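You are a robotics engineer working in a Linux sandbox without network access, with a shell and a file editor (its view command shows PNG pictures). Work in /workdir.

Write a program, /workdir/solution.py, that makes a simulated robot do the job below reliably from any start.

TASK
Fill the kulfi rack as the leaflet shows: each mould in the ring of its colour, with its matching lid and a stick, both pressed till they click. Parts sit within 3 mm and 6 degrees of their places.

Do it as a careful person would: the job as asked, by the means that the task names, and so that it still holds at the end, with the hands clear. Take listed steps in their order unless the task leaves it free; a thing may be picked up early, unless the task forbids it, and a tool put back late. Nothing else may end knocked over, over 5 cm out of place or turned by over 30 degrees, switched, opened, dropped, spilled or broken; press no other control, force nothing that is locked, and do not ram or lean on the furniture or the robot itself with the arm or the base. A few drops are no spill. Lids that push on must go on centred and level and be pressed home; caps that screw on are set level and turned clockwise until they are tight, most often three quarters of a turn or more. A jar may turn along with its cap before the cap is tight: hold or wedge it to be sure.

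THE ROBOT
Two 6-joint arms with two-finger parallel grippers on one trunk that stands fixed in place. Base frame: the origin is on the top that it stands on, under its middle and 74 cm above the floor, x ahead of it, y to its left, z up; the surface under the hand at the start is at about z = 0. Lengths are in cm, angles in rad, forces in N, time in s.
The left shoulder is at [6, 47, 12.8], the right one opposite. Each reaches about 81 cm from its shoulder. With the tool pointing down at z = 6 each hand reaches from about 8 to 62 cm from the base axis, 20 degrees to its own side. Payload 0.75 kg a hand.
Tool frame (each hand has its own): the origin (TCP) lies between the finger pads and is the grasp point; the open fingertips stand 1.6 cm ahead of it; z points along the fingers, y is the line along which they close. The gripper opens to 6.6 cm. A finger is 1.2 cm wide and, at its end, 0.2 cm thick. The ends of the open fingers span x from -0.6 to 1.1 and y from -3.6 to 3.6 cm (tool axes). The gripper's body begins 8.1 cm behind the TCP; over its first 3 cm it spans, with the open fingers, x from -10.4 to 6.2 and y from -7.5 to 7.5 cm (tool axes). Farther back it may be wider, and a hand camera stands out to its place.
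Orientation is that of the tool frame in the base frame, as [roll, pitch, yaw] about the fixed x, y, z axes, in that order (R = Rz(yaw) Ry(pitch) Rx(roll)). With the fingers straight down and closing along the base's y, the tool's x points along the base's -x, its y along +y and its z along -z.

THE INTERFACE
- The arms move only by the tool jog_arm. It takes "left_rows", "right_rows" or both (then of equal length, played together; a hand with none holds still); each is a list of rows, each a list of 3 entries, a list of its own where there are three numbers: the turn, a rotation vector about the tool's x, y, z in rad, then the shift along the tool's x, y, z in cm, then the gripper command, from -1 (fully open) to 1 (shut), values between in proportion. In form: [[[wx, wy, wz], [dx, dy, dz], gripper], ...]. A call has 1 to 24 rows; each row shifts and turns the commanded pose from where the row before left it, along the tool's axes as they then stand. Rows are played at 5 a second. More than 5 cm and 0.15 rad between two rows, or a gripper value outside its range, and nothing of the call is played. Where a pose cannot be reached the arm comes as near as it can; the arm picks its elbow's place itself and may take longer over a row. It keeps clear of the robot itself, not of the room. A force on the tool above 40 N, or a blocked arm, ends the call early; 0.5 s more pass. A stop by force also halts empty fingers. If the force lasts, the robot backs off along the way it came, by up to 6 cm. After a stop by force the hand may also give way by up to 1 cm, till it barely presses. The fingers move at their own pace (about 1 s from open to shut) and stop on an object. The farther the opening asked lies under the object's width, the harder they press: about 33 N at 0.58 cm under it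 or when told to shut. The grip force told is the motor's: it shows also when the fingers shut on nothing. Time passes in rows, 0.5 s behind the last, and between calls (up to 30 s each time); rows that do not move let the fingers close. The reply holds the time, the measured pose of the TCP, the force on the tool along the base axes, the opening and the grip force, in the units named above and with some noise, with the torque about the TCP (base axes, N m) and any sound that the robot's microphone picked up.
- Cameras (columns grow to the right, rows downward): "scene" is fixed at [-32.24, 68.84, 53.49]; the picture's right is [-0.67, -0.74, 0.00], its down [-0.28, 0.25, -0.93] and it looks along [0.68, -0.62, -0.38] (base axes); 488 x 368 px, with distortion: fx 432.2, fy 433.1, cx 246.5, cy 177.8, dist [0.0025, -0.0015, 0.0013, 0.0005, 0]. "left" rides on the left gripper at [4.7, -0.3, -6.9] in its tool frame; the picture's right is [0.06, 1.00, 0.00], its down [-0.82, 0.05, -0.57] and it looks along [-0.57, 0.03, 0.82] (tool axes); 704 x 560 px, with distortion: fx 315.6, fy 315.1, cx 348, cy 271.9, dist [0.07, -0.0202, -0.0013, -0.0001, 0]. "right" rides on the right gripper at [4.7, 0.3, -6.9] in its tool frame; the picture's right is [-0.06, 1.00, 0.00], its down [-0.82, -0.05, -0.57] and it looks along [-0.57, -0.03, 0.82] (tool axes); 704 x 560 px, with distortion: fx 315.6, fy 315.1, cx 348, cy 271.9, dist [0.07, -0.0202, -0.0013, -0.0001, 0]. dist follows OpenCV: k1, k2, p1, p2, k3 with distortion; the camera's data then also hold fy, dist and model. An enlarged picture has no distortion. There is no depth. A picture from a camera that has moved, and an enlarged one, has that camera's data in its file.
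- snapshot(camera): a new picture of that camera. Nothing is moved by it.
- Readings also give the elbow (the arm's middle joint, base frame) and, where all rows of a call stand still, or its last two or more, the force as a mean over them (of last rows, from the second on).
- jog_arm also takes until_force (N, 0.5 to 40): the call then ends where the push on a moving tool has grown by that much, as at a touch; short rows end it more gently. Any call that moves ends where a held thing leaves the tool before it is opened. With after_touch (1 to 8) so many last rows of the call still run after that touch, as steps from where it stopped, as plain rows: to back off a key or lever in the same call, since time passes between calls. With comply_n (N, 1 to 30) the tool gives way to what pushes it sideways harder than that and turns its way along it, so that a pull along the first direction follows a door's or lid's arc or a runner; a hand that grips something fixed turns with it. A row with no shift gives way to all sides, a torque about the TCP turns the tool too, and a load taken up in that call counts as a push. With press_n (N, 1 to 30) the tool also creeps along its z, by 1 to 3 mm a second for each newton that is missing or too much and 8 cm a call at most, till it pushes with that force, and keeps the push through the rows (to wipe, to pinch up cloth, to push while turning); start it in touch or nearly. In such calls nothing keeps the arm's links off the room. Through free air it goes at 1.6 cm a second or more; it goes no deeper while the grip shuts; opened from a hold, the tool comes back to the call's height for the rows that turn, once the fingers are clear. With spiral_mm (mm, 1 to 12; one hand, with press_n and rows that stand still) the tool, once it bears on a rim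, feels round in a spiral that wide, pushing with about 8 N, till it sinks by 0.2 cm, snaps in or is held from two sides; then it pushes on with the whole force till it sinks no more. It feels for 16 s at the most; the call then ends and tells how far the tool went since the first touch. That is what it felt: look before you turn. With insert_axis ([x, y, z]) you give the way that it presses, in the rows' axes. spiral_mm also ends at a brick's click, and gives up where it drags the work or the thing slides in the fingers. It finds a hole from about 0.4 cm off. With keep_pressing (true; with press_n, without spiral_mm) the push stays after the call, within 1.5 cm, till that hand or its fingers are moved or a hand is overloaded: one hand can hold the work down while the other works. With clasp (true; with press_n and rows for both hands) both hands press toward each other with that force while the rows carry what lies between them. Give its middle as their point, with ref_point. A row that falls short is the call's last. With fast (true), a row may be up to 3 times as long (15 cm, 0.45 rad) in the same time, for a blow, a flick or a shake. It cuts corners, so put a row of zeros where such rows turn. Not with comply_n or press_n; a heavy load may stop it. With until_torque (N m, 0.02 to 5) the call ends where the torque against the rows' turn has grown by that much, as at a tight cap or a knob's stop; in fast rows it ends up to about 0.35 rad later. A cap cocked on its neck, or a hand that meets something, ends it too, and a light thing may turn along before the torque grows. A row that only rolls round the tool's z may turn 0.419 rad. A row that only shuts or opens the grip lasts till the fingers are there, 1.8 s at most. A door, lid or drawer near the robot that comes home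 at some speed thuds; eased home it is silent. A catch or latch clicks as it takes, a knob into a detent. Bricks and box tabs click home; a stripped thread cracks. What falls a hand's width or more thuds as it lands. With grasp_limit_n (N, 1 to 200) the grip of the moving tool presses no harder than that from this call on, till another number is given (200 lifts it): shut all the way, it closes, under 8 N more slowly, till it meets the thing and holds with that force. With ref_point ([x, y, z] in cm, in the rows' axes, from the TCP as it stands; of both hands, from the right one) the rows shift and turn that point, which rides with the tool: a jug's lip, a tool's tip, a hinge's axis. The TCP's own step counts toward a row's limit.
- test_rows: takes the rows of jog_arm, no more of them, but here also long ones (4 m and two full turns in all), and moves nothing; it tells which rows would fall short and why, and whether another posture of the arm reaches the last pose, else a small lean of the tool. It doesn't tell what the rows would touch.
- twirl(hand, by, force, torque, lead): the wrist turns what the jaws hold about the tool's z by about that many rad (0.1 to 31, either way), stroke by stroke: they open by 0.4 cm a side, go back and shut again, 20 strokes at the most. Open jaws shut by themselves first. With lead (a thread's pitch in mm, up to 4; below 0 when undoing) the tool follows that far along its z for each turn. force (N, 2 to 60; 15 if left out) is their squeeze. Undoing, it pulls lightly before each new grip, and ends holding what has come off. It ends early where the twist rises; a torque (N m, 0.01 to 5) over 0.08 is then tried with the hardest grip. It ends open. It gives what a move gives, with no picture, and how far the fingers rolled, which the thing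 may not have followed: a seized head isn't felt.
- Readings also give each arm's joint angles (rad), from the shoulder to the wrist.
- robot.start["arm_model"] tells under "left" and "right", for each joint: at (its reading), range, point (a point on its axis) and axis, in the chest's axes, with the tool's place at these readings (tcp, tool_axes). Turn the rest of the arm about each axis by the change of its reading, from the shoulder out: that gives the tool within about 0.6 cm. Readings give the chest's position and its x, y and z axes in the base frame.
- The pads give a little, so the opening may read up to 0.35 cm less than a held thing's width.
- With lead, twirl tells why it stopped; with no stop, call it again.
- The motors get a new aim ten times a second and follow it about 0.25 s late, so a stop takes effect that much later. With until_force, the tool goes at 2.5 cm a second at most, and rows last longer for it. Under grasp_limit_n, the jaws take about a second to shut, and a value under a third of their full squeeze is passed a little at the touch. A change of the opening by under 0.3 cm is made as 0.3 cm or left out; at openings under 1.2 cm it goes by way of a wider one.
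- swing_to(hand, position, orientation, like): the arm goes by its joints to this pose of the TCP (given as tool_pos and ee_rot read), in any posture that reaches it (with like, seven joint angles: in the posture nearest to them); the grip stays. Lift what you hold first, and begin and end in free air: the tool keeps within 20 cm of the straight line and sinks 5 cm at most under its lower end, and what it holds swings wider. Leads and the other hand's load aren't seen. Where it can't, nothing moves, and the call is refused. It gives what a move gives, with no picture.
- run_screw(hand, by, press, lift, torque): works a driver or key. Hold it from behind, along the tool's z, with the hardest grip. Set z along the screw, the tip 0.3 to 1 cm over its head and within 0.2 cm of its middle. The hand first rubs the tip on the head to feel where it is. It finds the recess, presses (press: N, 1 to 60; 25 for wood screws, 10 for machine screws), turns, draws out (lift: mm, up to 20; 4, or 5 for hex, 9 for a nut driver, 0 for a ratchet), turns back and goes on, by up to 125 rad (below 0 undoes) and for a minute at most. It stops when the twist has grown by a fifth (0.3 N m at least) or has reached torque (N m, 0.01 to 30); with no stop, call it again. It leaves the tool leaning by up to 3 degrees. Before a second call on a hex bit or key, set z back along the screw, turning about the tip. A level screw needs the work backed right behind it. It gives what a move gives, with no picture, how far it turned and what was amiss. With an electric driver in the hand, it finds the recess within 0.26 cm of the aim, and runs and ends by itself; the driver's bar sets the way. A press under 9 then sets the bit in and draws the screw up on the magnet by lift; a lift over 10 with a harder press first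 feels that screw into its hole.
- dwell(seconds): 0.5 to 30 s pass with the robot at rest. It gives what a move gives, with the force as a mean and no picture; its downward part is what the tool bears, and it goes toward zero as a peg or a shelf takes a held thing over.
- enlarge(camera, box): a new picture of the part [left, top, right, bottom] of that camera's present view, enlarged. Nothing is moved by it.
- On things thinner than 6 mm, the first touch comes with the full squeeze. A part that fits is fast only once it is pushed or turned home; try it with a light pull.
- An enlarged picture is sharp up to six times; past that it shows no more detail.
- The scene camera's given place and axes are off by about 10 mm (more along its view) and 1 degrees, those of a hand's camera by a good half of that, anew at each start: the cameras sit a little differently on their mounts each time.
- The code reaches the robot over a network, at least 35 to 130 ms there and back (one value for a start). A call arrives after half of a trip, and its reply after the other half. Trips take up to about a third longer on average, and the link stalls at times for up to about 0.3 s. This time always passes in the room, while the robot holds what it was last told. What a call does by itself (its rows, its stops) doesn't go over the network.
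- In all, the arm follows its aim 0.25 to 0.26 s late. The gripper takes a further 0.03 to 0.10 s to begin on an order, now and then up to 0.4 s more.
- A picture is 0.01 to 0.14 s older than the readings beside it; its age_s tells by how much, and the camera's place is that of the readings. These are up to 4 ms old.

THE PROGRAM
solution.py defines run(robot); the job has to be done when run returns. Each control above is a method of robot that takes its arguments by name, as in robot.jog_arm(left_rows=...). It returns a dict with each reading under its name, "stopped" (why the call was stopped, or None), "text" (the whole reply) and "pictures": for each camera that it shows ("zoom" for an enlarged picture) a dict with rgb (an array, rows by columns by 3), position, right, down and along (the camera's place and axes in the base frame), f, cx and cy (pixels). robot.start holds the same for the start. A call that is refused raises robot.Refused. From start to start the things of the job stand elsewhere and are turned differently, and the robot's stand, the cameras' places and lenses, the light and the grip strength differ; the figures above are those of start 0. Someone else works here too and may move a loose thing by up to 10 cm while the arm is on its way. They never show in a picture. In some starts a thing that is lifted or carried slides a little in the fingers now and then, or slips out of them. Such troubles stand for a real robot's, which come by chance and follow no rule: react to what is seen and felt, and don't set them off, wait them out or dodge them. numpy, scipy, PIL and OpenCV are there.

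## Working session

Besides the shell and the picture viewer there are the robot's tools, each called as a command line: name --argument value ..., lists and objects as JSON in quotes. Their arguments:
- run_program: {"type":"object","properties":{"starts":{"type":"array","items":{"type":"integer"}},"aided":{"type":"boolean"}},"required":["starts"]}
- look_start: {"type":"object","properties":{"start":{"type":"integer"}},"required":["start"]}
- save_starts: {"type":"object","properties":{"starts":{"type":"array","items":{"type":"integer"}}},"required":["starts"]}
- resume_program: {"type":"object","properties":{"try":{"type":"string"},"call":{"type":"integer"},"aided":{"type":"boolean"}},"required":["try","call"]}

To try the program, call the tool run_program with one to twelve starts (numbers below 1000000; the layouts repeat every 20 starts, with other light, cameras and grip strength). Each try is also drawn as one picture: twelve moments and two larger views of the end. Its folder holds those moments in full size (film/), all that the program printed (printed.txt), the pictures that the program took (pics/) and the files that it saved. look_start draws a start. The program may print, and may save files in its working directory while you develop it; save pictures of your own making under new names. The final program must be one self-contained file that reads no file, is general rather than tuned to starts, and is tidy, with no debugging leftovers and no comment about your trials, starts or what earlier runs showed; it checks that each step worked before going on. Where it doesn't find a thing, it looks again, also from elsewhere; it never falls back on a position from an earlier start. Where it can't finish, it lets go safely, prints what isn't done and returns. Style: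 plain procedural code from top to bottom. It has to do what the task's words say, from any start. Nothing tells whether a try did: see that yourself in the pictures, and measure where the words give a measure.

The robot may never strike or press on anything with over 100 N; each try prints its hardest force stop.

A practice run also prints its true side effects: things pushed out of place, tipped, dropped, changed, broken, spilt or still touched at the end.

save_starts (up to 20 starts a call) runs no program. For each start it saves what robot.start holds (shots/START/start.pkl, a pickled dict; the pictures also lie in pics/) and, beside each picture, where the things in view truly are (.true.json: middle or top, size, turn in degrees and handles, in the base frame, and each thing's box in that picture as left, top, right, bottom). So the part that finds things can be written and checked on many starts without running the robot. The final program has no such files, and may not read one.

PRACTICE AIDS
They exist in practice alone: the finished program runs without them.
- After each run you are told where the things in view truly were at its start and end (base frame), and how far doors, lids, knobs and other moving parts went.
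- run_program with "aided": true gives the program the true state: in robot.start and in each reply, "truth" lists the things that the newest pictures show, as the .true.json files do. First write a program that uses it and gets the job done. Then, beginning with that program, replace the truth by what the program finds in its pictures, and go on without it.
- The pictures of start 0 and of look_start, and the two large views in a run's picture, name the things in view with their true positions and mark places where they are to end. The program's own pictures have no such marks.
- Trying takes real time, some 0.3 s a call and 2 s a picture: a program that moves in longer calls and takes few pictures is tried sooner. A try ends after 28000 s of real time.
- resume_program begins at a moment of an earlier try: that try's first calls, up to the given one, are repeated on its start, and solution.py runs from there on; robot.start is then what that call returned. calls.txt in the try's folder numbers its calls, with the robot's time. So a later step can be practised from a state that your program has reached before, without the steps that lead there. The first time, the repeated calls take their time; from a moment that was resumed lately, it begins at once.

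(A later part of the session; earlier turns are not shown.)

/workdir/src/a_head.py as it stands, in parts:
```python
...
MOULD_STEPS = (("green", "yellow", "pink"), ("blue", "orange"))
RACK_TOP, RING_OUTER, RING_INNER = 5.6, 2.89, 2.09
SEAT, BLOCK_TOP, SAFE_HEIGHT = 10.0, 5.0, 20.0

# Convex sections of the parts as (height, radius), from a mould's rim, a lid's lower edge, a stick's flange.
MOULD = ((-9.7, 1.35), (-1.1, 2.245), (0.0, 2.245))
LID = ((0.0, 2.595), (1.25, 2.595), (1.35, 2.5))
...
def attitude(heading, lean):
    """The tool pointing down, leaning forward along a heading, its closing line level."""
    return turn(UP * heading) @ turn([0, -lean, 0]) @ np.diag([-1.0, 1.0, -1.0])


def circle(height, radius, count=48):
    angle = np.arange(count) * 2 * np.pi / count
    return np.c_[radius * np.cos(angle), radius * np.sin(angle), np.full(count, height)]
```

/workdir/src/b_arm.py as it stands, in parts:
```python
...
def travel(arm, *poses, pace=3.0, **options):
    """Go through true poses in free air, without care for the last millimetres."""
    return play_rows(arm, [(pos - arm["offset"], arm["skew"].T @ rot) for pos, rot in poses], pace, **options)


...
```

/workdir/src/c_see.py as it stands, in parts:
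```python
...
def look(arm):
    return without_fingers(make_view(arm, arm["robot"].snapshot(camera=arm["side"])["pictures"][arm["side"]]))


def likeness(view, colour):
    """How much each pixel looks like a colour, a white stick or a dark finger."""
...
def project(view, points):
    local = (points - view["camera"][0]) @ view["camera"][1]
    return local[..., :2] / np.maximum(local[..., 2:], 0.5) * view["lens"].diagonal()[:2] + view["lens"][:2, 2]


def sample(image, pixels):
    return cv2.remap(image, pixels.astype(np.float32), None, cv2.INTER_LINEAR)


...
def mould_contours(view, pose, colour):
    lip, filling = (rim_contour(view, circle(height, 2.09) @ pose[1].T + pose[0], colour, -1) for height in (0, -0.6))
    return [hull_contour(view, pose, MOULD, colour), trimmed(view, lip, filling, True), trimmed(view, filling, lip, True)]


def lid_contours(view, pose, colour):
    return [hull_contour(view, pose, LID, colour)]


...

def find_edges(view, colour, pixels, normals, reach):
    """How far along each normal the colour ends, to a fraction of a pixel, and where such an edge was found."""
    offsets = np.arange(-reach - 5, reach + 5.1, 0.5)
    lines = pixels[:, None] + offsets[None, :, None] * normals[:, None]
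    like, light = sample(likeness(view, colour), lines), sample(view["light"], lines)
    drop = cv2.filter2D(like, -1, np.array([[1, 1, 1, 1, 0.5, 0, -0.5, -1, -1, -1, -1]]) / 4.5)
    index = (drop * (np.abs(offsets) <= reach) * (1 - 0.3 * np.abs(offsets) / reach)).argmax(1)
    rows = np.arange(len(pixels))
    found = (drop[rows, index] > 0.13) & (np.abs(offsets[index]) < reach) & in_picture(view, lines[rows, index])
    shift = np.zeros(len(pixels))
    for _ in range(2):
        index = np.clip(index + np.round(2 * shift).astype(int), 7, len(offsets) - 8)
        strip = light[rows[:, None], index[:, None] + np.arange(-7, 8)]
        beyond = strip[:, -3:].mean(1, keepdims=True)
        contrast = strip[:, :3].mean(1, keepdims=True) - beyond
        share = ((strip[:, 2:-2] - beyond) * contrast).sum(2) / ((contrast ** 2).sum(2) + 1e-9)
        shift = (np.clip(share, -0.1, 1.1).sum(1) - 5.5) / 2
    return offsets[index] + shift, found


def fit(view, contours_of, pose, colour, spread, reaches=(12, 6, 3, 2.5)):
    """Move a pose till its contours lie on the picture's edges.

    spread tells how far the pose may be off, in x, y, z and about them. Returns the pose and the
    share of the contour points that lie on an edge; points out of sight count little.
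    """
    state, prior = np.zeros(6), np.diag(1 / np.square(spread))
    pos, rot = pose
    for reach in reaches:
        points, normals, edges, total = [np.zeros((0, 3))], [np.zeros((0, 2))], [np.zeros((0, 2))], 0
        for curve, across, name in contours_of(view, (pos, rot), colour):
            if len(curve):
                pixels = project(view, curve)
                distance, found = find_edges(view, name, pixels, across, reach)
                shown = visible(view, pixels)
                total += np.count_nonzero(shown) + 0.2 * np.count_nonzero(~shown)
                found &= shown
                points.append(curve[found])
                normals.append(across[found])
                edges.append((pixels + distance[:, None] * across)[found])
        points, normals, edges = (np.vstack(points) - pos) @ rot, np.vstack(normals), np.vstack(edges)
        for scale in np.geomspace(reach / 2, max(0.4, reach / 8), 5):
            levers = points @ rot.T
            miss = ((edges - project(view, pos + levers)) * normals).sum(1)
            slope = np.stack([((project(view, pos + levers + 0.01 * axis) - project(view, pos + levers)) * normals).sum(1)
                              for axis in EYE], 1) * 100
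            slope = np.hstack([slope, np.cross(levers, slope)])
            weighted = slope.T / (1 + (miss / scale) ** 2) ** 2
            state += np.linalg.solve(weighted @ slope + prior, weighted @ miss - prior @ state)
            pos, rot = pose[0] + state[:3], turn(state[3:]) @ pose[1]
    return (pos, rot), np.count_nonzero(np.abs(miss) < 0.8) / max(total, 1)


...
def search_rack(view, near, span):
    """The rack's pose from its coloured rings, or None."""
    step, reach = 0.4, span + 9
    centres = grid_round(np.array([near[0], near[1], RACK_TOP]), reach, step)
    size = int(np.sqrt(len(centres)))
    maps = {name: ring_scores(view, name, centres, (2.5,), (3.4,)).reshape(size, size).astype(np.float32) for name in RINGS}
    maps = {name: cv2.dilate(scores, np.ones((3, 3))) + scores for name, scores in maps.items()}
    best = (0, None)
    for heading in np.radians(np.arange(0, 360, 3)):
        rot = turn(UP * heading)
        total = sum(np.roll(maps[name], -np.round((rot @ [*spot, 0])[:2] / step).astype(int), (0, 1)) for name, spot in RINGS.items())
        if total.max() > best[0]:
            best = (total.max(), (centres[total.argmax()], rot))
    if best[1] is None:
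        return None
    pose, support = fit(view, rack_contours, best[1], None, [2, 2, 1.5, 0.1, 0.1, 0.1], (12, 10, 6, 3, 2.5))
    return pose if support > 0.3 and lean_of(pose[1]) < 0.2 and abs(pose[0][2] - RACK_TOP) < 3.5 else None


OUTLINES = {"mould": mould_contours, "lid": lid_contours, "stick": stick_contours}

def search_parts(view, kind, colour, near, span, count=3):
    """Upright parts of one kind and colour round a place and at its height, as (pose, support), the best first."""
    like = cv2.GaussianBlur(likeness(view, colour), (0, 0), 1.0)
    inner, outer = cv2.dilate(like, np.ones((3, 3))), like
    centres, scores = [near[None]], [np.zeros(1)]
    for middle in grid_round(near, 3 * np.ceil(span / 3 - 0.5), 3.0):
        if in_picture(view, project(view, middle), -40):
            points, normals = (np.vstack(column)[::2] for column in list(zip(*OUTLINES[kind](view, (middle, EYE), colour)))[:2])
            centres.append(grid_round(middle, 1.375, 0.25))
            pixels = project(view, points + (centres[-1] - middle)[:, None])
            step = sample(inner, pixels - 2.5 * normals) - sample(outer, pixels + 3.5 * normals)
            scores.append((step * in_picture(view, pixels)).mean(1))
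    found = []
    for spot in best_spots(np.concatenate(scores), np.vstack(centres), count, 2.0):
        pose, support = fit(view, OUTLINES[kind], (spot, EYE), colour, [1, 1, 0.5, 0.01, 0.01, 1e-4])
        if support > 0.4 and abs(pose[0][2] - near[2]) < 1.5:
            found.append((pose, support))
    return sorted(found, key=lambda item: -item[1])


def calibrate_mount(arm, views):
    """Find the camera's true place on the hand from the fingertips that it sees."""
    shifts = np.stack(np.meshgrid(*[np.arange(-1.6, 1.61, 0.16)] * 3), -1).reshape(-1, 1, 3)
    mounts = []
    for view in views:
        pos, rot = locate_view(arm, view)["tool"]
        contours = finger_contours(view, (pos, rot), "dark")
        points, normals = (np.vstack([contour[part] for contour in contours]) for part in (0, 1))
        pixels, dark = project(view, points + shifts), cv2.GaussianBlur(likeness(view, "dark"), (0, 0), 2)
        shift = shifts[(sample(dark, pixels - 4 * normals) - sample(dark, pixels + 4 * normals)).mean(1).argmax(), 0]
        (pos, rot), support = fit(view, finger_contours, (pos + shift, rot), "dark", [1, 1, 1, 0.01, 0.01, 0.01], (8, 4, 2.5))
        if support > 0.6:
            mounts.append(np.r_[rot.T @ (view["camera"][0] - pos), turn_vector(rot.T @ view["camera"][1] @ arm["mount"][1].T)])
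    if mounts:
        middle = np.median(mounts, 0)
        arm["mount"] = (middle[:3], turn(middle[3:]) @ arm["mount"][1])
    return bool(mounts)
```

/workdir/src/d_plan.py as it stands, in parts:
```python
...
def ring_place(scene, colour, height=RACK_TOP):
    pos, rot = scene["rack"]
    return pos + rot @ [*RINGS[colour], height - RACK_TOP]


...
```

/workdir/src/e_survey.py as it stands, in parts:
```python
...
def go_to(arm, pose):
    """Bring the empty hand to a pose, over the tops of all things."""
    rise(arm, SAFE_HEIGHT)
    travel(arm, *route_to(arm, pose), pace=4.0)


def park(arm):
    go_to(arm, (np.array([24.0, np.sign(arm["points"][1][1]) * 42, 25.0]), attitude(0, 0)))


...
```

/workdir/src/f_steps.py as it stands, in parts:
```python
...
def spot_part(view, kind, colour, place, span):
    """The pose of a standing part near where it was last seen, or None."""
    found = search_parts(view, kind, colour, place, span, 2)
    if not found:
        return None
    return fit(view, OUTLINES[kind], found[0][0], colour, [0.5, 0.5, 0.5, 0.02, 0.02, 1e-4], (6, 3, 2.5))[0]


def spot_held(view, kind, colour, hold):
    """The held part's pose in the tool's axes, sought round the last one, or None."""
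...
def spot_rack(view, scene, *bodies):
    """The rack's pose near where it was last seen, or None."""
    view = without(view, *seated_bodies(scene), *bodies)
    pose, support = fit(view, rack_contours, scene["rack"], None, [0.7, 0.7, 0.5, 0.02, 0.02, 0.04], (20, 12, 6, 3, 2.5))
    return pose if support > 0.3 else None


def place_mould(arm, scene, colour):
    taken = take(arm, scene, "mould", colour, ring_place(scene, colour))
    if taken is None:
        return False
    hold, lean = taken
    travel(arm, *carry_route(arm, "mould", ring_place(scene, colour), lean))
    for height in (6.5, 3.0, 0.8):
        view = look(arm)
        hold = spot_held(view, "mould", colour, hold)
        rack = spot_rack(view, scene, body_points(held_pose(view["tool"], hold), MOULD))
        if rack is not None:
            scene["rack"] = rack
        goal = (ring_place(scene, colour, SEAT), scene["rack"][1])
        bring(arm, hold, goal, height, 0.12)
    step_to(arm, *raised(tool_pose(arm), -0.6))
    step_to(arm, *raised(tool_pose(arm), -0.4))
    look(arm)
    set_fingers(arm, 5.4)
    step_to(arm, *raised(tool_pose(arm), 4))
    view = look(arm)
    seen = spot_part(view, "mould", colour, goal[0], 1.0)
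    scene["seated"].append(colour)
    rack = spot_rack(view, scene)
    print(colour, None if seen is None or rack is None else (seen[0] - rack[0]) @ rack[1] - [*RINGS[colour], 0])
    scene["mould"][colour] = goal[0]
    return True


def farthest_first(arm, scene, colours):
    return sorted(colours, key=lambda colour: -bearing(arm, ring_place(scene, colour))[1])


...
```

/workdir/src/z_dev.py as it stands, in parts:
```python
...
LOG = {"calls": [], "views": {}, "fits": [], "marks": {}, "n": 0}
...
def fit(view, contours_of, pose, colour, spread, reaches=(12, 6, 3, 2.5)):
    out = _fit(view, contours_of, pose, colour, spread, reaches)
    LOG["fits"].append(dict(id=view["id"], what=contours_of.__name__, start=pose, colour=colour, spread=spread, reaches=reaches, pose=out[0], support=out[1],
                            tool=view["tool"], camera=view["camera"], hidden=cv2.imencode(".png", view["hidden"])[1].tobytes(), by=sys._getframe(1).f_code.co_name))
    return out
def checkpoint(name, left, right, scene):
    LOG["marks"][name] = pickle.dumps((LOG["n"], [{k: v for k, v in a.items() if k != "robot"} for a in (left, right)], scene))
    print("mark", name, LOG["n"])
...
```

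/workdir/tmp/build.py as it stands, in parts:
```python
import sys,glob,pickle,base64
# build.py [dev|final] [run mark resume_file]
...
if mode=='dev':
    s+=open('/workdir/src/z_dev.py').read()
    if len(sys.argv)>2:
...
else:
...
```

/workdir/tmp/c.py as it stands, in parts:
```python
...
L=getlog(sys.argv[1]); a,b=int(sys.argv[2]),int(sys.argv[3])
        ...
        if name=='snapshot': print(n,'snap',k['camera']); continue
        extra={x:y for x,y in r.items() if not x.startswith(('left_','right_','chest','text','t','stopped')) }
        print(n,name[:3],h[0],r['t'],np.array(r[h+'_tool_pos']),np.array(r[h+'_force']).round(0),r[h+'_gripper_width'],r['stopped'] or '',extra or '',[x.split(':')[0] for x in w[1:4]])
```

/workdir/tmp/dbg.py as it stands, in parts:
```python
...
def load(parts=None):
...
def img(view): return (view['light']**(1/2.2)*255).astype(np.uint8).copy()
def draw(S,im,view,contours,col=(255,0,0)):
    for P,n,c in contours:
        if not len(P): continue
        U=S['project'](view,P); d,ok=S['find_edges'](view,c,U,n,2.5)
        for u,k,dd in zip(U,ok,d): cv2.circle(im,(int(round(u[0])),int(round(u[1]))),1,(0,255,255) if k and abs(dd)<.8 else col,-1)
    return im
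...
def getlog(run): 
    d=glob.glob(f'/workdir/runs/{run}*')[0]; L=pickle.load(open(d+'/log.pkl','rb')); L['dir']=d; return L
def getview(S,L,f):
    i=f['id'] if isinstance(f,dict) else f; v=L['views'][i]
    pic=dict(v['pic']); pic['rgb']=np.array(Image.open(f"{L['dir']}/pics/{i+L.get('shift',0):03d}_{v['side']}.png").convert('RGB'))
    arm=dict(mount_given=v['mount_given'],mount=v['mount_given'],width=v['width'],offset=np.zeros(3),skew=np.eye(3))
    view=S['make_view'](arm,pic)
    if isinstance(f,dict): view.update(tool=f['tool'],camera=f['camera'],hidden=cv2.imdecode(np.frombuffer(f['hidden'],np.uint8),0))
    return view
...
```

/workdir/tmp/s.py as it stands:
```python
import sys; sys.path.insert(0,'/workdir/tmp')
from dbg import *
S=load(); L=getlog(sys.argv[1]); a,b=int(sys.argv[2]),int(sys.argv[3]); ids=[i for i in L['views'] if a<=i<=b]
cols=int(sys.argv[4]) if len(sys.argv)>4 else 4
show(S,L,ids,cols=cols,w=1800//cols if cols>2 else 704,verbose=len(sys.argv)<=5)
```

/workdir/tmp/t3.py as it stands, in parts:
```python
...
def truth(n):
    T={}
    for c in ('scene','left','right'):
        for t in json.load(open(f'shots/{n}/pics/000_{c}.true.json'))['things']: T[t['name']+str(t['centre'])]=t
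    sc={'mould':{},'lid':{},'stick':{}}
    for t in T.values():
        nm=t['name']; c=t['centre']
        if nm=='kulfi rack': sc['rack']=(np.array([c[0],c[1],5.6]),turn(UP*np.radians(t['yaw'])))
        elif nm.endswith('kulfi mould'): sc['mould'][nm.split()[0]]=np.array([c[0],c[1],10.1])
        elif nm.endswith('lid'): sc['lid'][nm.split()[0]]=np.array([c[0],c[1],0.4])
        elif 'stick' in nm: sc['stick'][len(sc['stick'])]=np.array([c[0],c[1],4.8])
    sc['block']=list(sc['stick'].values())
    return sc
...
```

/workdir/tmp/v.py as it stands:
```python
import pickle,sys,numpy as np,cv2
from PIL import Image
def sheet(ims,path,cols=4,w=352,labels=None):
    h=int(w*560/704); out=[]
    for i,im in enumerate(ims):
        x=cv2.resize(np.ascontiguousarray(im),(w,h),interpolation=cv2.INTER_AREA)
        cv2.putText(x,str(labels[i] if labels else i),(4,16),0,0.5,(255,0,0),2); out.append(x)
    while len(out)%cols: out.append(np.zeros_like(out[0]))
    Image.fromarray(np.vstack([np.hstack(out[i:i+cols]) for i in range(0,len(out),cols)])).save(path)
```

```bash
cd /workdir; python3 - <<'E'
s=open('tmp/dbg.py').read()
s=s.replace("L['dir']=d; return L","L['dir']=d; fs=sorted([f for f in glob.glob(d+'/pics/*.png') if not os.path.basename(f).startswith('000')],key=lambda f:int(os.path.basename(f).split('_')[0])); L['files']=dict(zip(list(L['views'])[::-1],fs[::-1])); return L")
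s=s.replace('''f"{L['dir']}/pics/{i+L.get('shift',0):03d}_{v['side']}.png"''',"L['files'][i]")
open('tmp/dbg.py','w').write(s)
s=open('tmp/c.py').read()
s=s.replace("'left_','right_'","'left','right'")
open('tmp/c.py','w').write(s)
E
python3 tmp/s.py 008 57 130
```

```text
59 search_parts mould green [42.2  30.15 10.04] [0.06 0.46] 0.51
59 spot_part mould green [42.21 30.16 10.05] [0.6  0.72] 0.59
63 search_parts mould green [42.29 30.15 10.05] [0.03 0.22] 0.48
63 spot_part mould green [42.24 30.21 10.1 ] [0.39 0.89] 0.58
66 search_parts mould green [42.29 30.19 10.09] [0.96 0.42] 0.46
66 spot_part mould green [42.3 30.2 10.1] [1.57 0.6 ] 0.47
71 spot_held mould green [42.3  30.23 22.61] [2.31 0.28] 0.55
71 spot_held mould green [42.29 30.23 22.61] [2.27 0.24] 0.53
71 spot_held mould green [42.26 30.23 22.64] [ 2.5 -0. ] 0.53
71 spot_held mould green [42.29 30.23 22.61] [2.27 0.37] 0.53
71 spot_held mould green [42.29 30.23 22.61] [2.34 0.46] 0.53
71 spot_held mould green [42.3  30.23 22.61] [2.29 0.26] 0.57
73 spot_held mould green [46.49  8.22 23.26] [ 1.5 -0.2] 0.46
73 spot_held mould green [46.5   8.22 23.25] [ 1.53 -0.01] 0.46
73 spot_held mould green [46.5   8.22 23.25] [1.53 0.02] 0.45
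73 spot_held mould green [46.44  8.24 23.31] [ 1.59 -0.44] 0.47
73 spot_held mould green [46.51  8.22 23.25] [1.57 0.05] 0.44
73 spot_held mould green [46.47  8.24 23.29] [ 1.69 -0.3 ] 0.49
73 spot_rack rack_ None [37.97  6.45  5.88] [0.33 0.4 ] 0.38
77 spot_held mould green [46.28  7.53 16.65] [0.1  1.08] 0.46
77 spot_held mould green [46.28  7.52 16.65] [0.05 0.96] 0.44
77 spot_held mould green [46.28  7.53 16.66] [0.08 1.06] 0.46
77 spot_held mould green [46.24  7.55 16.7 ] [0.57 0.62] 0.45
77 spot_held mould green [46.28  7.53 16.65] [0.16 1.16] 0.44
77 spot_held mould green [46.28  7.53 16.66] [0.22 0.98] 0.43
77 spot_rack rack_ None [38.05  6.63  5.86] [0.92 0.87] 0.44
83 spot_held mould green [46.43  7.72 12.96] [1.26 0.3 ] 0.45
83 spot_held mould green [46.42  7.73 12.97] [1.26 0.29] 0.43
83 spot_held mould green [46.43  7.72 12.96] [1.29 0.27] 0.44
83 spot_held mould green [46.35  7.81 13.07] [3.41 0.36] 0.36
83 spot_held mould green [46.43  7.73 12.97] [1.31 0.35] 0.42
83 spot_held mould green [46.43  7.72 12.96] [1.3  0.28] 0.43
83 spot_rack rack_ None [38.12  6.72  5.89] [1.18 0.81] 0.42
91 search_parts mould green [46.54  7.59 10.5 ] [-0.02 -0.03] 0.35
91 spot_rack rack_ None [38.13  6.76  5.97] [1.68 0.86] 0.44
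95 search_parts mould yellow [38.59 40.85  9.95] [0.57 0.  ] 0.5
95 search_parts mould yellow [36.86 42.02 10.29] [-0.   -0.01] 0.06
95 spot_part mould yellow [38.59 40.85  9.96] [0.63 0.02] 0.51
99 search_parts mould yellow [38.5  40.85 10.05] [ 0.17 -0.19] 0.49
99 spot_part mould yellow [38.51 40.85 10.05] [ 0.18 -0.51] 0.49
105 search_parts mould yellow [38.53 40.85 10.03] [ 0.15 -0.31] 0.58
105 spot_part mould yellow [38.53 40.85 10.03] [ 0.16 -0.4 ] 0.58
112 spot_held mould yellow [38.6  40.74 22.44] [0.87 0.43] 0.54
112 spot_held mould yellow [38.6  40.74 22.44] [0.84 0.43] 0.51
112 spot_held mould yellow [38.6  40.74 22.45] [0.84 0.43] 0.49
112 spot_held mould yellow [38.61 40.74 22.44] [0.9  0.44] 0.54
112 spot_held mould yellow [38.6  40.75 22.45] [0.83 0.41] 0.5
112 spot_held mould yellow [38.6  40.74 22.44] [0.86 0.42] 0.51
114 spot_held mould yellow [39.15  9.79 23.41] [0.43 0.33] 0.41
114 spot_held mould yellow [39.09  9.82 23.47] [0.02 0.44] 0.41
114 spot_held mould yellow [39.15  9.79 23.41] [0.39 0.28] 0.43
114 spot_held mould yellow [39.23  9.61 23.68] [ 8.41 -8.35] 0.21
114 spot_held mould yellow [39.15  9.79 23.41] [0.46 0.42] 0.46
114 spot_held mould yellow [39.09  9.79 23.46] [-0.19 -0.32] 0.42
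114 spot_rack rack_ None [38.25  6.75  5.66] [0.57 0.23] 0.71
117 spot_held mould yellow [39.3   9.97 16.38] [0.43 0.18] 0.33
117 spot_held mould yellow [39.3   9.97 16.37] [0.42 0.16] 0.33
117 spot_held mould yellow [39.3   9.97 16.38] [0.45 0.2 ] 0.35
117 spot_held mould yellow [39.11 10.1  16.95] [ 4.5  -7.61] 0.14
117 spot_held mould yellow [39.24 10.05 16.46] [0.14 0.64] 0.41
117 spot_held mould yellow [39.24 10.04 16.45] [0.11 0.59] 0.4
117 spot_rack rack_ None [38.21  6.8   5.65] [0.16 0.13] 0.67
121 spot_held mould yellow [39.34  9.97 13.04] [-0.02 -0.22] 0.31
121 spot_held mould yellow [39.34  9.97 13.04] [-0.13 -0.27] 0.29
121 spot_held mould yellow [39.34  9.97 13.04] [-0.02 -0.2 ] 0.31
121 spot_held mould yellow [39.08 10.07 13.61] [ 3.52 -7.59] 0.18
121 spot_held mould yellow [39.34  9.97 13.04] [ 0.01 -0.15] 0.32
121 spot_held mould yellow [39.34  9.97 13.04] [-0.   -0.18] 0.33
```

View /workdir/tmp/a.png

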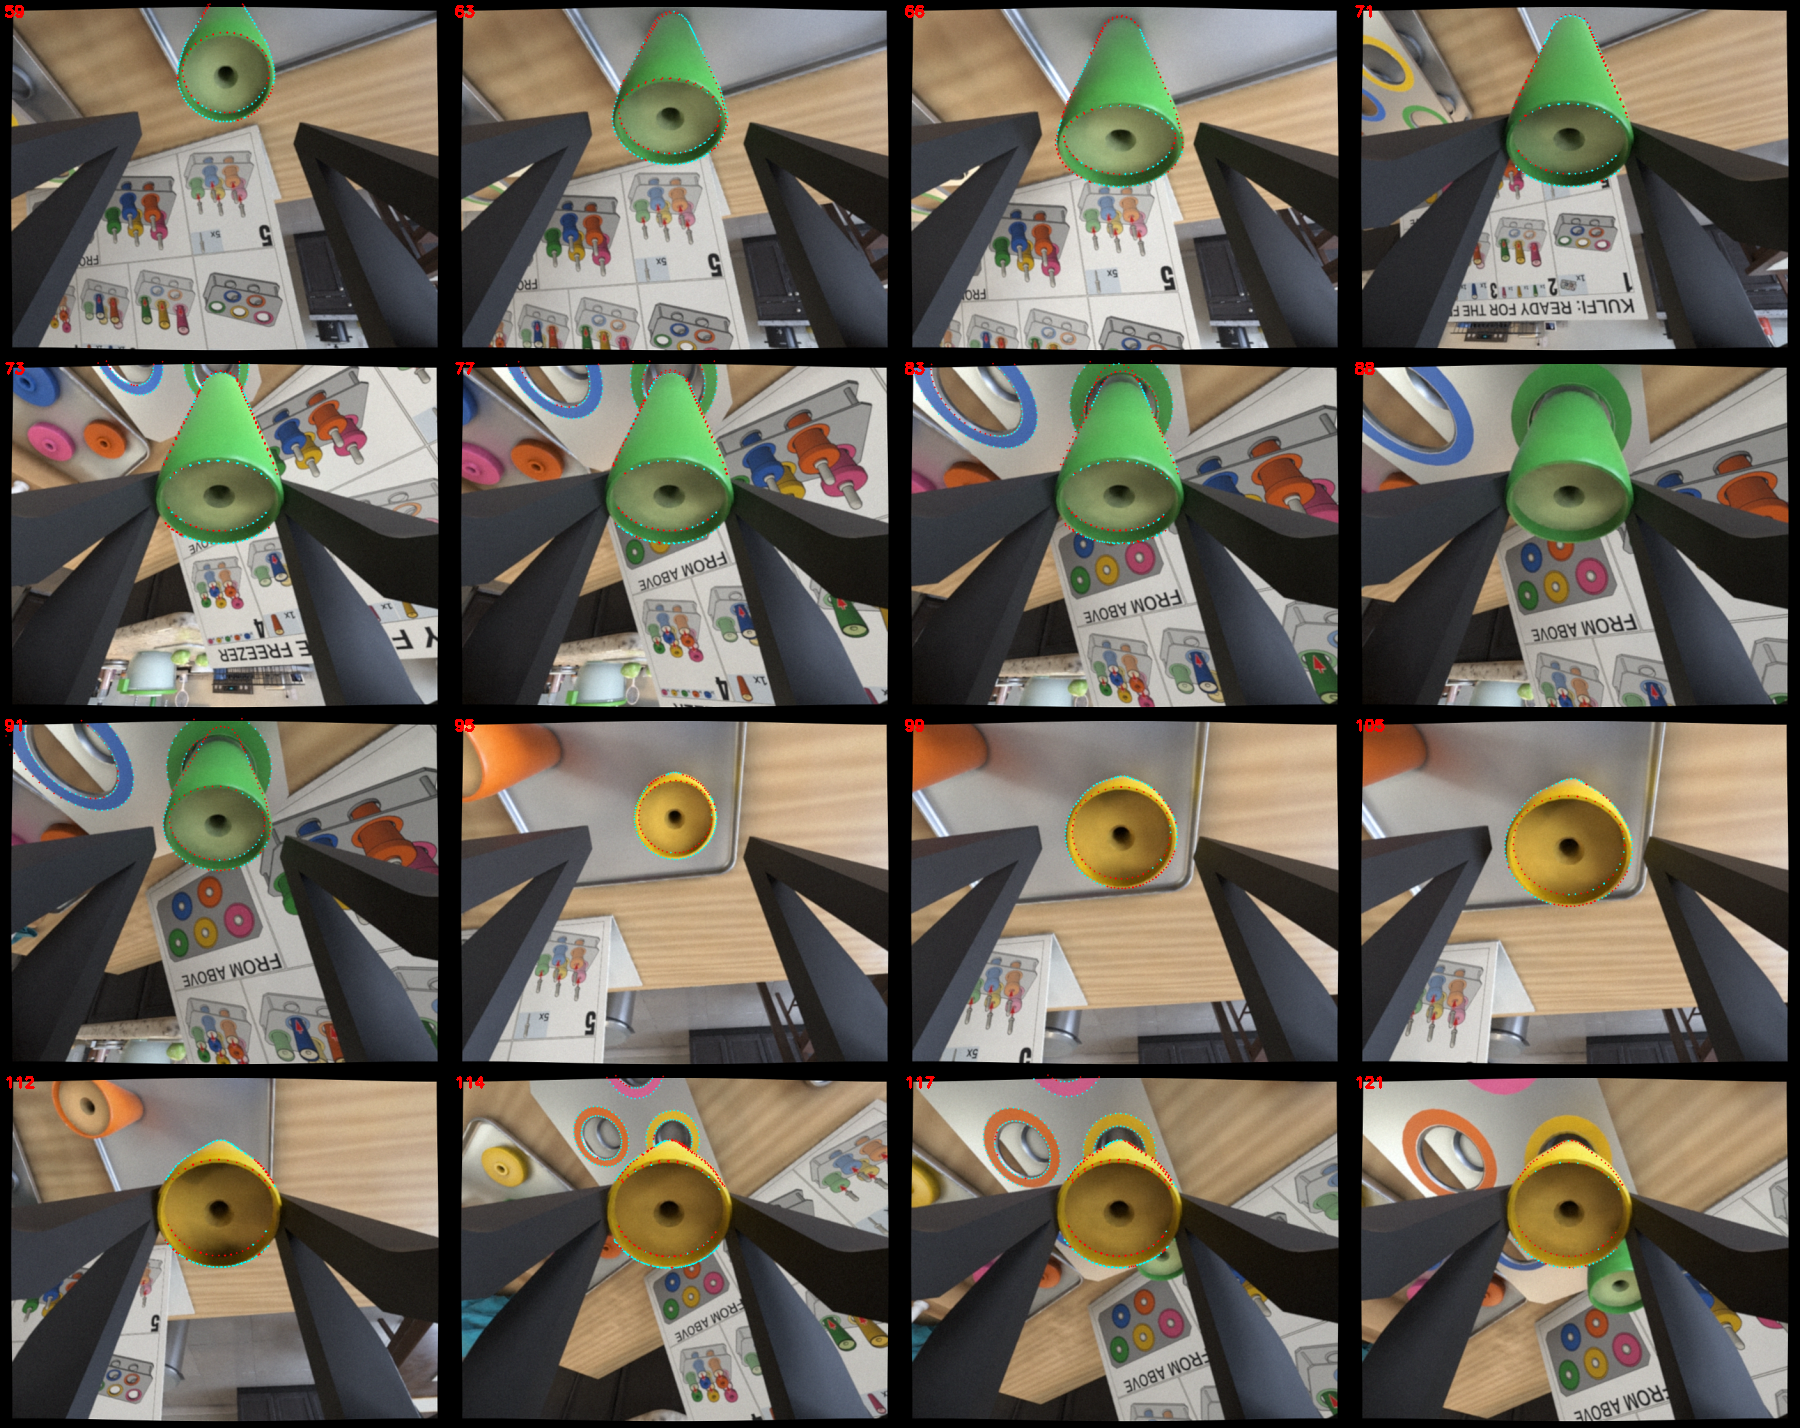

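View /workdir/runs/008_start1/film.png

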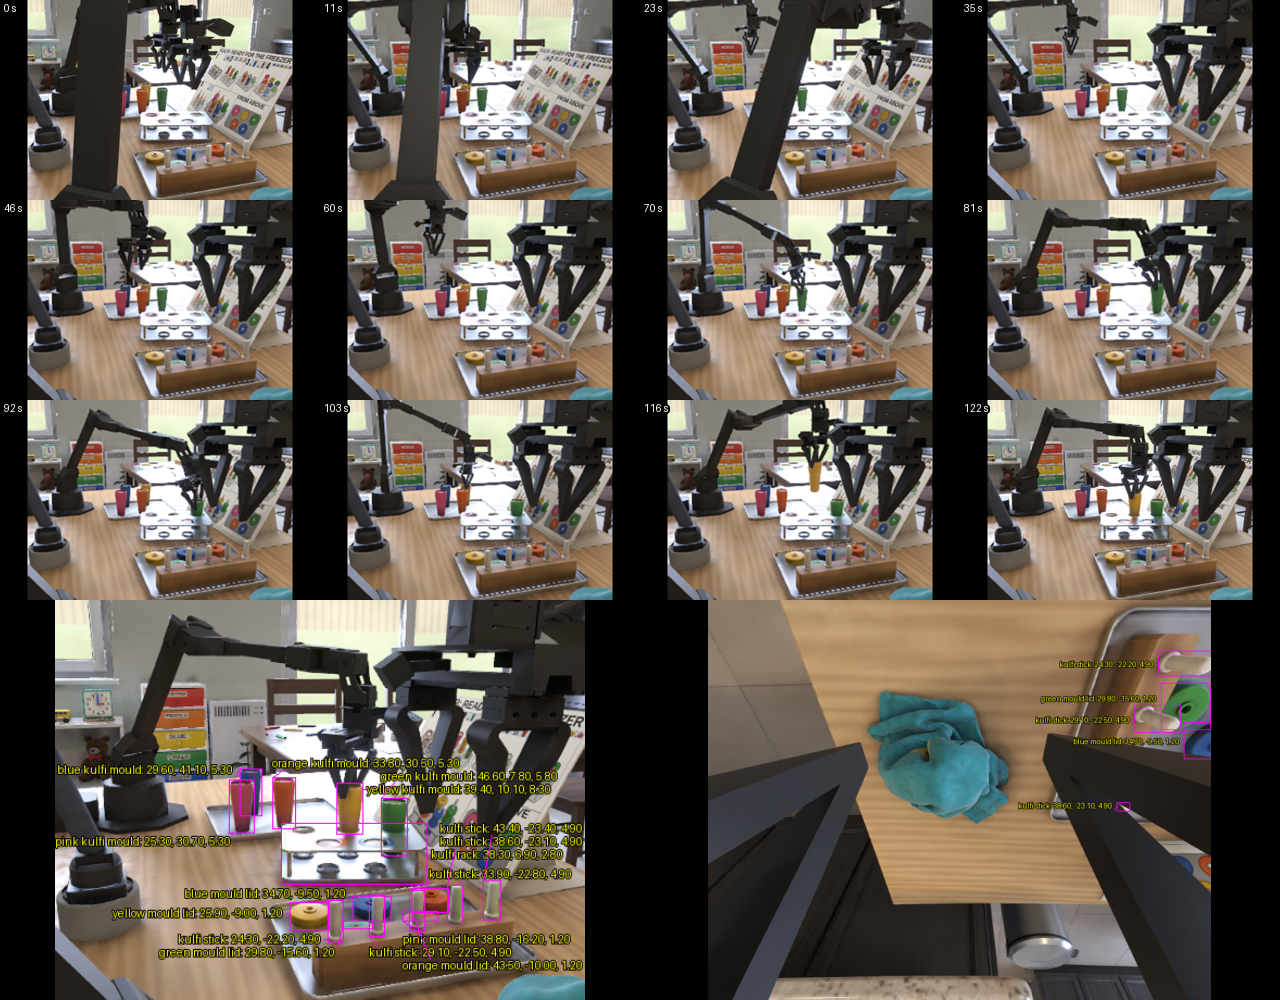

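```bash
cd /workdir; python3 - <<'E'
s=open('src/c_see.py').read()
a=s.index('def find_edges'); b=s.index('    rows = np.arange(len(pixels))')
s=s[:a]+'''def find_edges(view, colour, pixels, normals, reach, contrast_weight):
    """How far along each normal the colour ends, to a fraction of a pixel, and where such an edge was found.

    With a contrast weight, a mere change of shade on the colour counts as an edge too.
    """
    offsets = np.arange(-reach - 5, reach + 5.1, 0.5)
    lines = pixels[:, None] + offsets[None, :, None] * normals[:, None]
    like, light = sample(likeness(view, colour), lines), sample(view["light"], lines)
    kernel = np.array([[1, 1, 1, 1, 0.5, 0, -0.5, -1, -1, -1, -1]]) / 4.5
    shading = np.linalg.norm(cv2.filter2D(light ** 0.45, -1, kernel), axis=2)
    on_colour = np.clip(cv2.filter2D(like, -1, np.maximum(kernel, 0)) / 0.15 - 1, 0, 1)
    drop = np.maximum(cv2.filter2D(like, -1, kernel), 0) + contrast_weight * on_colour * np.maximum(shading - 0.02, 0)
    index = (drop * (np.abs(offsets) <= reach) * (1 - 0.3 * np.abs(offsets) / reach)).argmax(1)
'''+s[b:]
s=s.replace("reaches=(12, 6, 3, 2.5)):","reaches=(12, 6, 3, 2.5), contrast_weight=0.0):")
s=s.replace("find_edges(view, name, pixels, across, reach)","find_edges(view, name, pixels, across, reach, contrast_weight * min(1, 4 / reach))")
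s=s.replace("circle(height, 2.09) @","circle(height, BORE) @").replace("for height in (0, -0.6))","for height in (0, FILLING))")
open('src/c_see.py','w').write(s)
s=open('src/a_head.py').read()
s=s.replace("LID = (","BORE, FILLING = 2.09, -0.6\nLID = (")
open('src/a_head.py','w').write(s)
s=open('src/z_dev.py').read()
s=s.replace("reaches=(12, 6, 3, 2.5)):","reaches=(12, 6, 3, 2.5), contrast_weight=0.0):").replace("spread, reaches)\n","spread, reaches, contrast_weight)\n")
open('src/z_dev.py','w').write(s)
s=open('tmp/dbg.py').read()
s=s.replace("(view,c,U,n,2.5)","(view,c,U,n,2.5,2.0)")
open('tmp/dbg.py','w').write(s)
E
cat > tmp/shape.py <<'E'
import sys; sys.path.insert(0,'/workdir/tmp')
from dbg import *
from scipy.optimize import least_squares
def segdist(U,N,E,closed=False):
    # signed distance of edge points to nearest model point along its normal
    j=np.linalg.norm(E[:,None]-U[None],axis=2).argmin(1); return ((E-U[j])*N[j]).sum(1)
def shape_fit(S,items,setter,y0,prior,rounds=(6,4,3,2.5),spread=[.5,.5,.5,.05,.05,1e-4]):
    """items: [view, contours name, pose, colour]"""
    y=np.array(y0,float); prior=np.array(prior,float)
    for reach in rounds:
        setter(y); E=[]
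        for it in items:
            v,fn,pose,c=it; it[2],sup=S['fit'](v,S[fn],pose,c,spread,(reach,reach),2.0); es=[]
            for P,n,cc in S[fn](v,it[2],c):
                if len(P)==0: es.append(np.zeros((0,2))); continue
                U=S['project'](v,P); d,ok=S['find_edges'](v,cc,U,n,reach,2.0); ok&=S['visible'](v,U); es.append((U+d[:,None]*n)[ok])
            E.append(es); it[4:]=[]; print(round(sup,2),end=' ')
        def res(i,x):
            v,fn,pose,c=items[i]; cs=S[fn](v,(pose[0]+x[:3],S['turn']([x[3],x[4],0])@pose[1]),c)
            return np.concatenate([segdist(S['project'](v,P),n,e) if len(P) else np.zeros(len(e)) for (P,n,_),e in zip(cs,E[i])])
        n=len(y); X=np.zeros((len(items),5))
        for inner in range(3):
            setter(y); r0=[res(i,X[i]) for i in range(len(items))]; N=n+5*len(items)
            J=[np.zeros((len(r),N)) for r in r0]
            for k in range(n):
                yy=y.copy(); yy[k]+=0.01; setter(yy)
                for i in range(len(items)): J[i][:,k]=np.clip((res(i,X[i])-r0[i])/0.01,-150,150)
            setter(y)
            for i in range(len(items)):
                for k in range(5):
                    h=0.01 if k<3 else 0.002; x=X[i].copy(); x[k]+=h; J[i][:,n+5*i+k]=(res(i,x)-r0[i])/h
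            J=np.vstack(J); r=np.concatenate(r0); w=1/(1+(r/max(.5,reach/5))**2)**2
            P=np.r_[1/prior**2,np.tile(1/np.array(spread[:5])**2,len(items))]; st=np.r_[y-y0,X.ravel()]
            d=-np.linalg.solve(J.T@(J*w[:,None])+np.diag(P),J.T@(w*r)+P*st); y+=d[:n]; X+=d[n:].reshape(-1,5)
        for it,x in zip(items,X): it[2]=(it[2][0]+x[:3],S['turn']([x[3],x[4],0])@it[2][1])
        print('\n',np.round(y,3).tolist(),'med',round(np.median(abs(r)),3))
    setter(y); return y
def overlay(S,items,cols=3,w=600,crop=None):
    ims=[]
    for v,fn,pose,c in items:
        im=img(v)
        for P,n,cc in S[fn](v,pose,c):
            if len(P): k=S['visible'](v,S['project'](v,P)); draw(S,im,v,[(P[k],n[k],cc)]) if k.any() else None
        if crop:
            u=S['project'](v,pose[0]); x=int(np.clip(u[0]-176,0,352)); y=int(np.clip(u[1]-crop,0,280)); im=im[y:y+280,x:x+352]
        ims.append(im)
    sheet(ims,'/workdir/tmp/a.png',cols=cols,w=w)
E
cat > tmp/t5.py <<'E'
from shape import *
S=load(); L=getlog('008')
items=[]
for i in (59,63,66,71,73,95,99,105,112):
    f=max([f for f in L['fits'] if f['id']==i and f['what']=='mould_contours'],key=lambda f:f['support']); items.append([getview(S,L,f),f['what'],f['pose'],f['colour']])
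def setter(y):
    S['MOULD']=((-9.7,y[0]),(-9.3,y[1]),(-6,y[2]),(-3,y[3]),(y[8],2.25),(-0.1,2.25),(0,y[5])); S['BORE']=y[6]; S['FILLING']=y[7]
y=shape_fit(S,items,setter,[1.3,1.4,1.75,2.07,0,2.2,2.09,-.6,-1.1],[.1]*8+[.3],rounds=(8,6,4,3,2.5,2.5))
for it in items: print(it[2][0],np.degrees(it[2][1][:2,2]))
overlay(S,items,crop=200)
E
cd tmp; python3 t5.py
```

```text
0.69 0.68 0.64 0.7 0.65 0.57 0.49 0.62 0.59 
 [1.288, 1.388, 1.741, 2.066, 0.0, 2.18, 2.054, -0.583, -1.259] med 0.332
0.8 0.84 0.77 0.82 0.84 0.67 0.72 0.75 0.71 
 [1.3, 1.395, 1.75, 2.067, 0.0, 2.176, 2.05, -0.584, -1.255] med 0.287
0.79 0.84 0.81 0.82 0.8 0.7 0.77 0.75 0.73 
 [1.317, 1.409, 1.739, 2.07, 0.0, 2.169, 2.047, -0.588, -1.246] med 0.235
0.79 0.83 0.83 0.83 0.84 0.75 0.78 0.75 0.7 
 [1.331, 1.414, 1.75, 2.071, 0.0, 2.166, 2.045, -0.59, -1.248] med 0.21
0.77 0.82 0.81 0.81 0.85 0.75 0.76 0.75 0.67 
 [1.336, 1.417, 1.744, 2.072, 0.0, 2.164, 2.045, -0.592, -1.254] med 0.203
0.77 0.83 0.81 0.81 0.85 0.74 0.74 0.75 0.67 
 [1.336, 1.416, 1.75, 2.072, 0.0, 2.164, 2.045, -0.593, -1.254] med 0.205
[42.24 30.16 10.12] [0.91 0.93]
[42.26 30.21 10.17] [0.8  0.96]
[42.26 30.25 10.16] [0.77 0.98]
[42.2  30.28 22.71] [1.82 0.38]
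[46.42  8.3  23.36] [1.21 0.32]
[38.53 40.83 10.12] [ 0.17 -0.34]
[38.51 40.84 10.17] [ 0.12 -0.6 ]
[38.54 40.84 10.11] [ 0.12 -0.41]
[38.61 40.75 22.53] [0.85 0.44]
```

View /workdir/tmp/a.png

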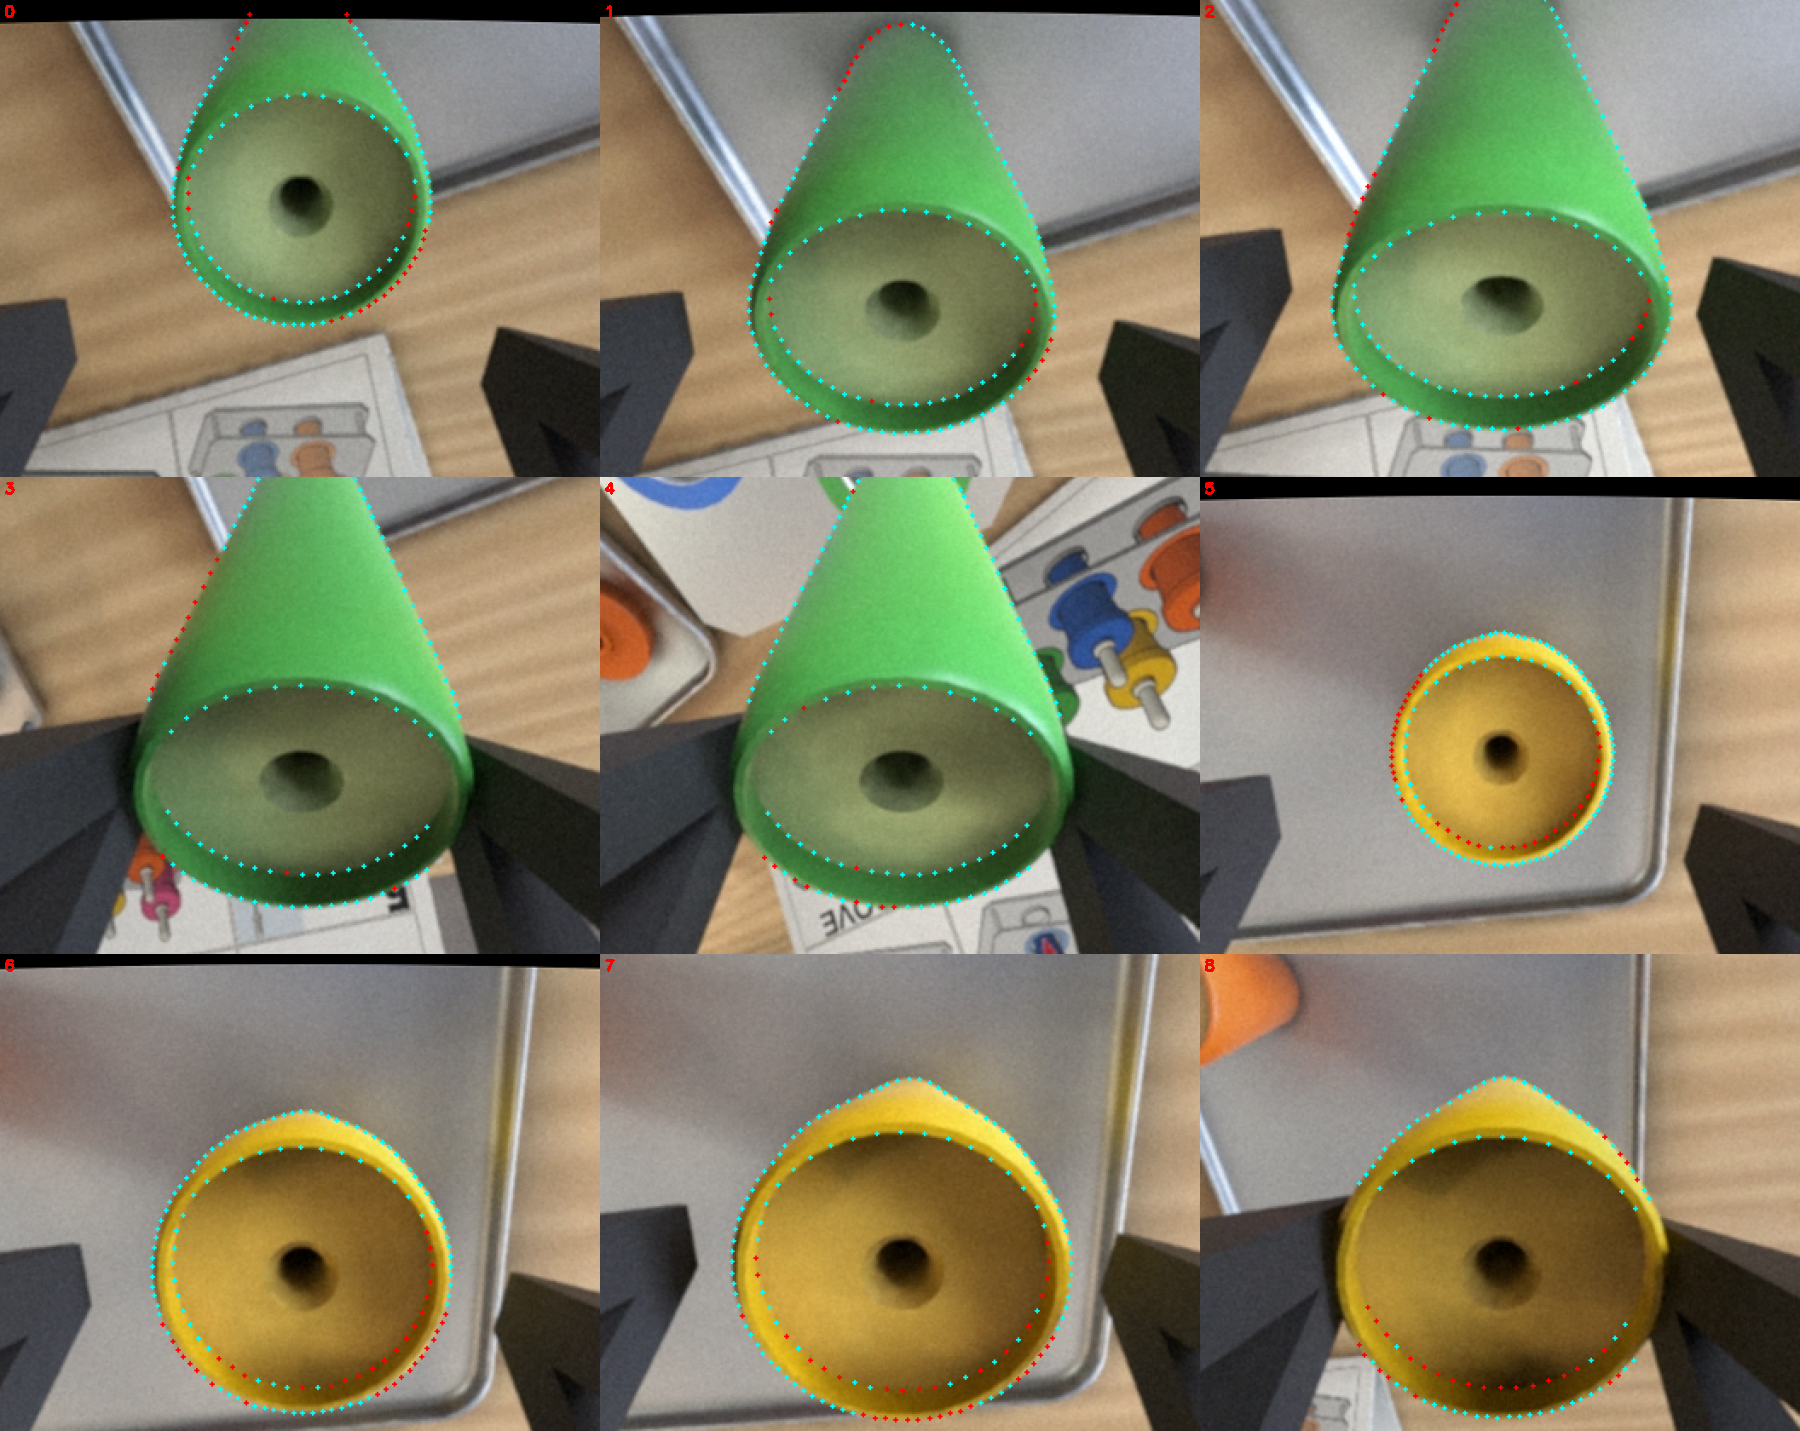

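```bash
cd /workdir; python3 - <<'E'
s=open('src/a_head.py').read()
s=s.replace("MOULD = ((-9.7, 1.35), (-1.1, 2.245), (0.0, 2.245))","MOULD = ((-9.7, 1.35), (-1.25, 2.25), (-0.1, 2.25), (0.0, 2.165))").replace("2.09, -0.6\n","2.047, -0.59\n")
s=s.replace("SAFE_HEIGHT = 10.0","SAFE_HEIGHT = 10.6")
open('src/a_head.py','w').write(s)
s=open('src/c_see.py').read()
s=s.replace("np.abs(miss) < 0.8","np.abs(miss) < 1.0").replace("contrast_weight=0.0","contrast_weight=2.0")
s=s.replace('''def lid_contours''','''def seated_contours(view, pose, colour):
    """A mould's contours as far as it stands out of the rack."""
    (points, normals, _), *inner = mould_contours(view, pose, colour)
    above = (points - pose[0]) @ pose[1][:, 2] > RACK_TOP - SEAT + 0.3
    return [(points[above], normals[above], colour), *inner]


def lid_contours''')
s=s.replace('"mould": mould_contours,','"mould": mould_contours, "seated": seated_contours,')
s=s.replace("[1, 1, 0.5, 0.01, 0.01, 1e-4])\n        if support",'[1, 1, 0.5, 0.01, 0.01, 1e-4],\n                            contrast_weight=0.0 if kind == "stick" else 2.0)\n        if support')
s=s.replace("(8, 4, 2.5))","(8, 4, 2.5), 0.0)").replace("(12, 10, 6, 3, 2.5))","(12, 10, 6, 3, 2.5), 0.0)")
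open('src/c_see.py','w').write(s)
s=open('src/z_dev.py').read()
s=s.replace("contrast_weight=0.0","contrast_weight=2.0")
open('src/z_dev.py','w').write(s)
s=open('src/f_steps.py').read()
s=s.replace('''spot_part(view, "mould", colour, goal[0], 1.0)''','''spot_part(view, "seated", colour, goal[0], 1.0)''')
s=s.replace('''        view = look(arm)
        hold = spot_held(view, "mould", colour, hold)
''','''        view = look(arm)
        hold = spot_held(view, "mould" if height > 4 else "seated", colour, hold)
''').replace("(20, 12, 6, 3, 2.5))\n    return pose","(20, 12, 6, 3, 2.5), 0.0)\n    return pose")
open('src/f_steps.py','w').write(s)
E
cat > tmp/r1.py <<'E'
def resume(left, right, scene):
    for group in MOULD_STEPS:
        for colour in farthest_first(left, scene, group):
            place_mould(left, scene, colour)
            if colour == "yellow":
                park(left)
                c = ring_place(scene, "yellow", 1.0)
                go_to(left, (np.array([20, 20, 22.0]), attitude(-0.5, 0.6)))
                travel(left, (np.array([24, 17.5, 8.0]), attitude(-0.5, 0.7)))
                v = look(left); u = project(v, c)
                z = left["robot"].enlarge(camera="left", box=[int(u[0]-110), int(max(0,u[1]-90)), int(u[0]+110), int(max(0,u[1]-90)+175)])
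                LOG["zoom"] = z["pictures"]["zoom"]; LOG["views"][LOG["n"]] = None
    park(left)
    checkpoint("moulds", left, right, scene)
E
python3 tmp/build.py dev 008_start1 surveyed tmp/r1.py; sed -n 54,58p runs/008_start1/calls.txt
```

```text
resume at call 56
54 59.9 s jog_arm
55 61.0 s dwell
56 61.0 s snapshot
57 63.8 s jog_arm
58 65.2 s jog_arm
```

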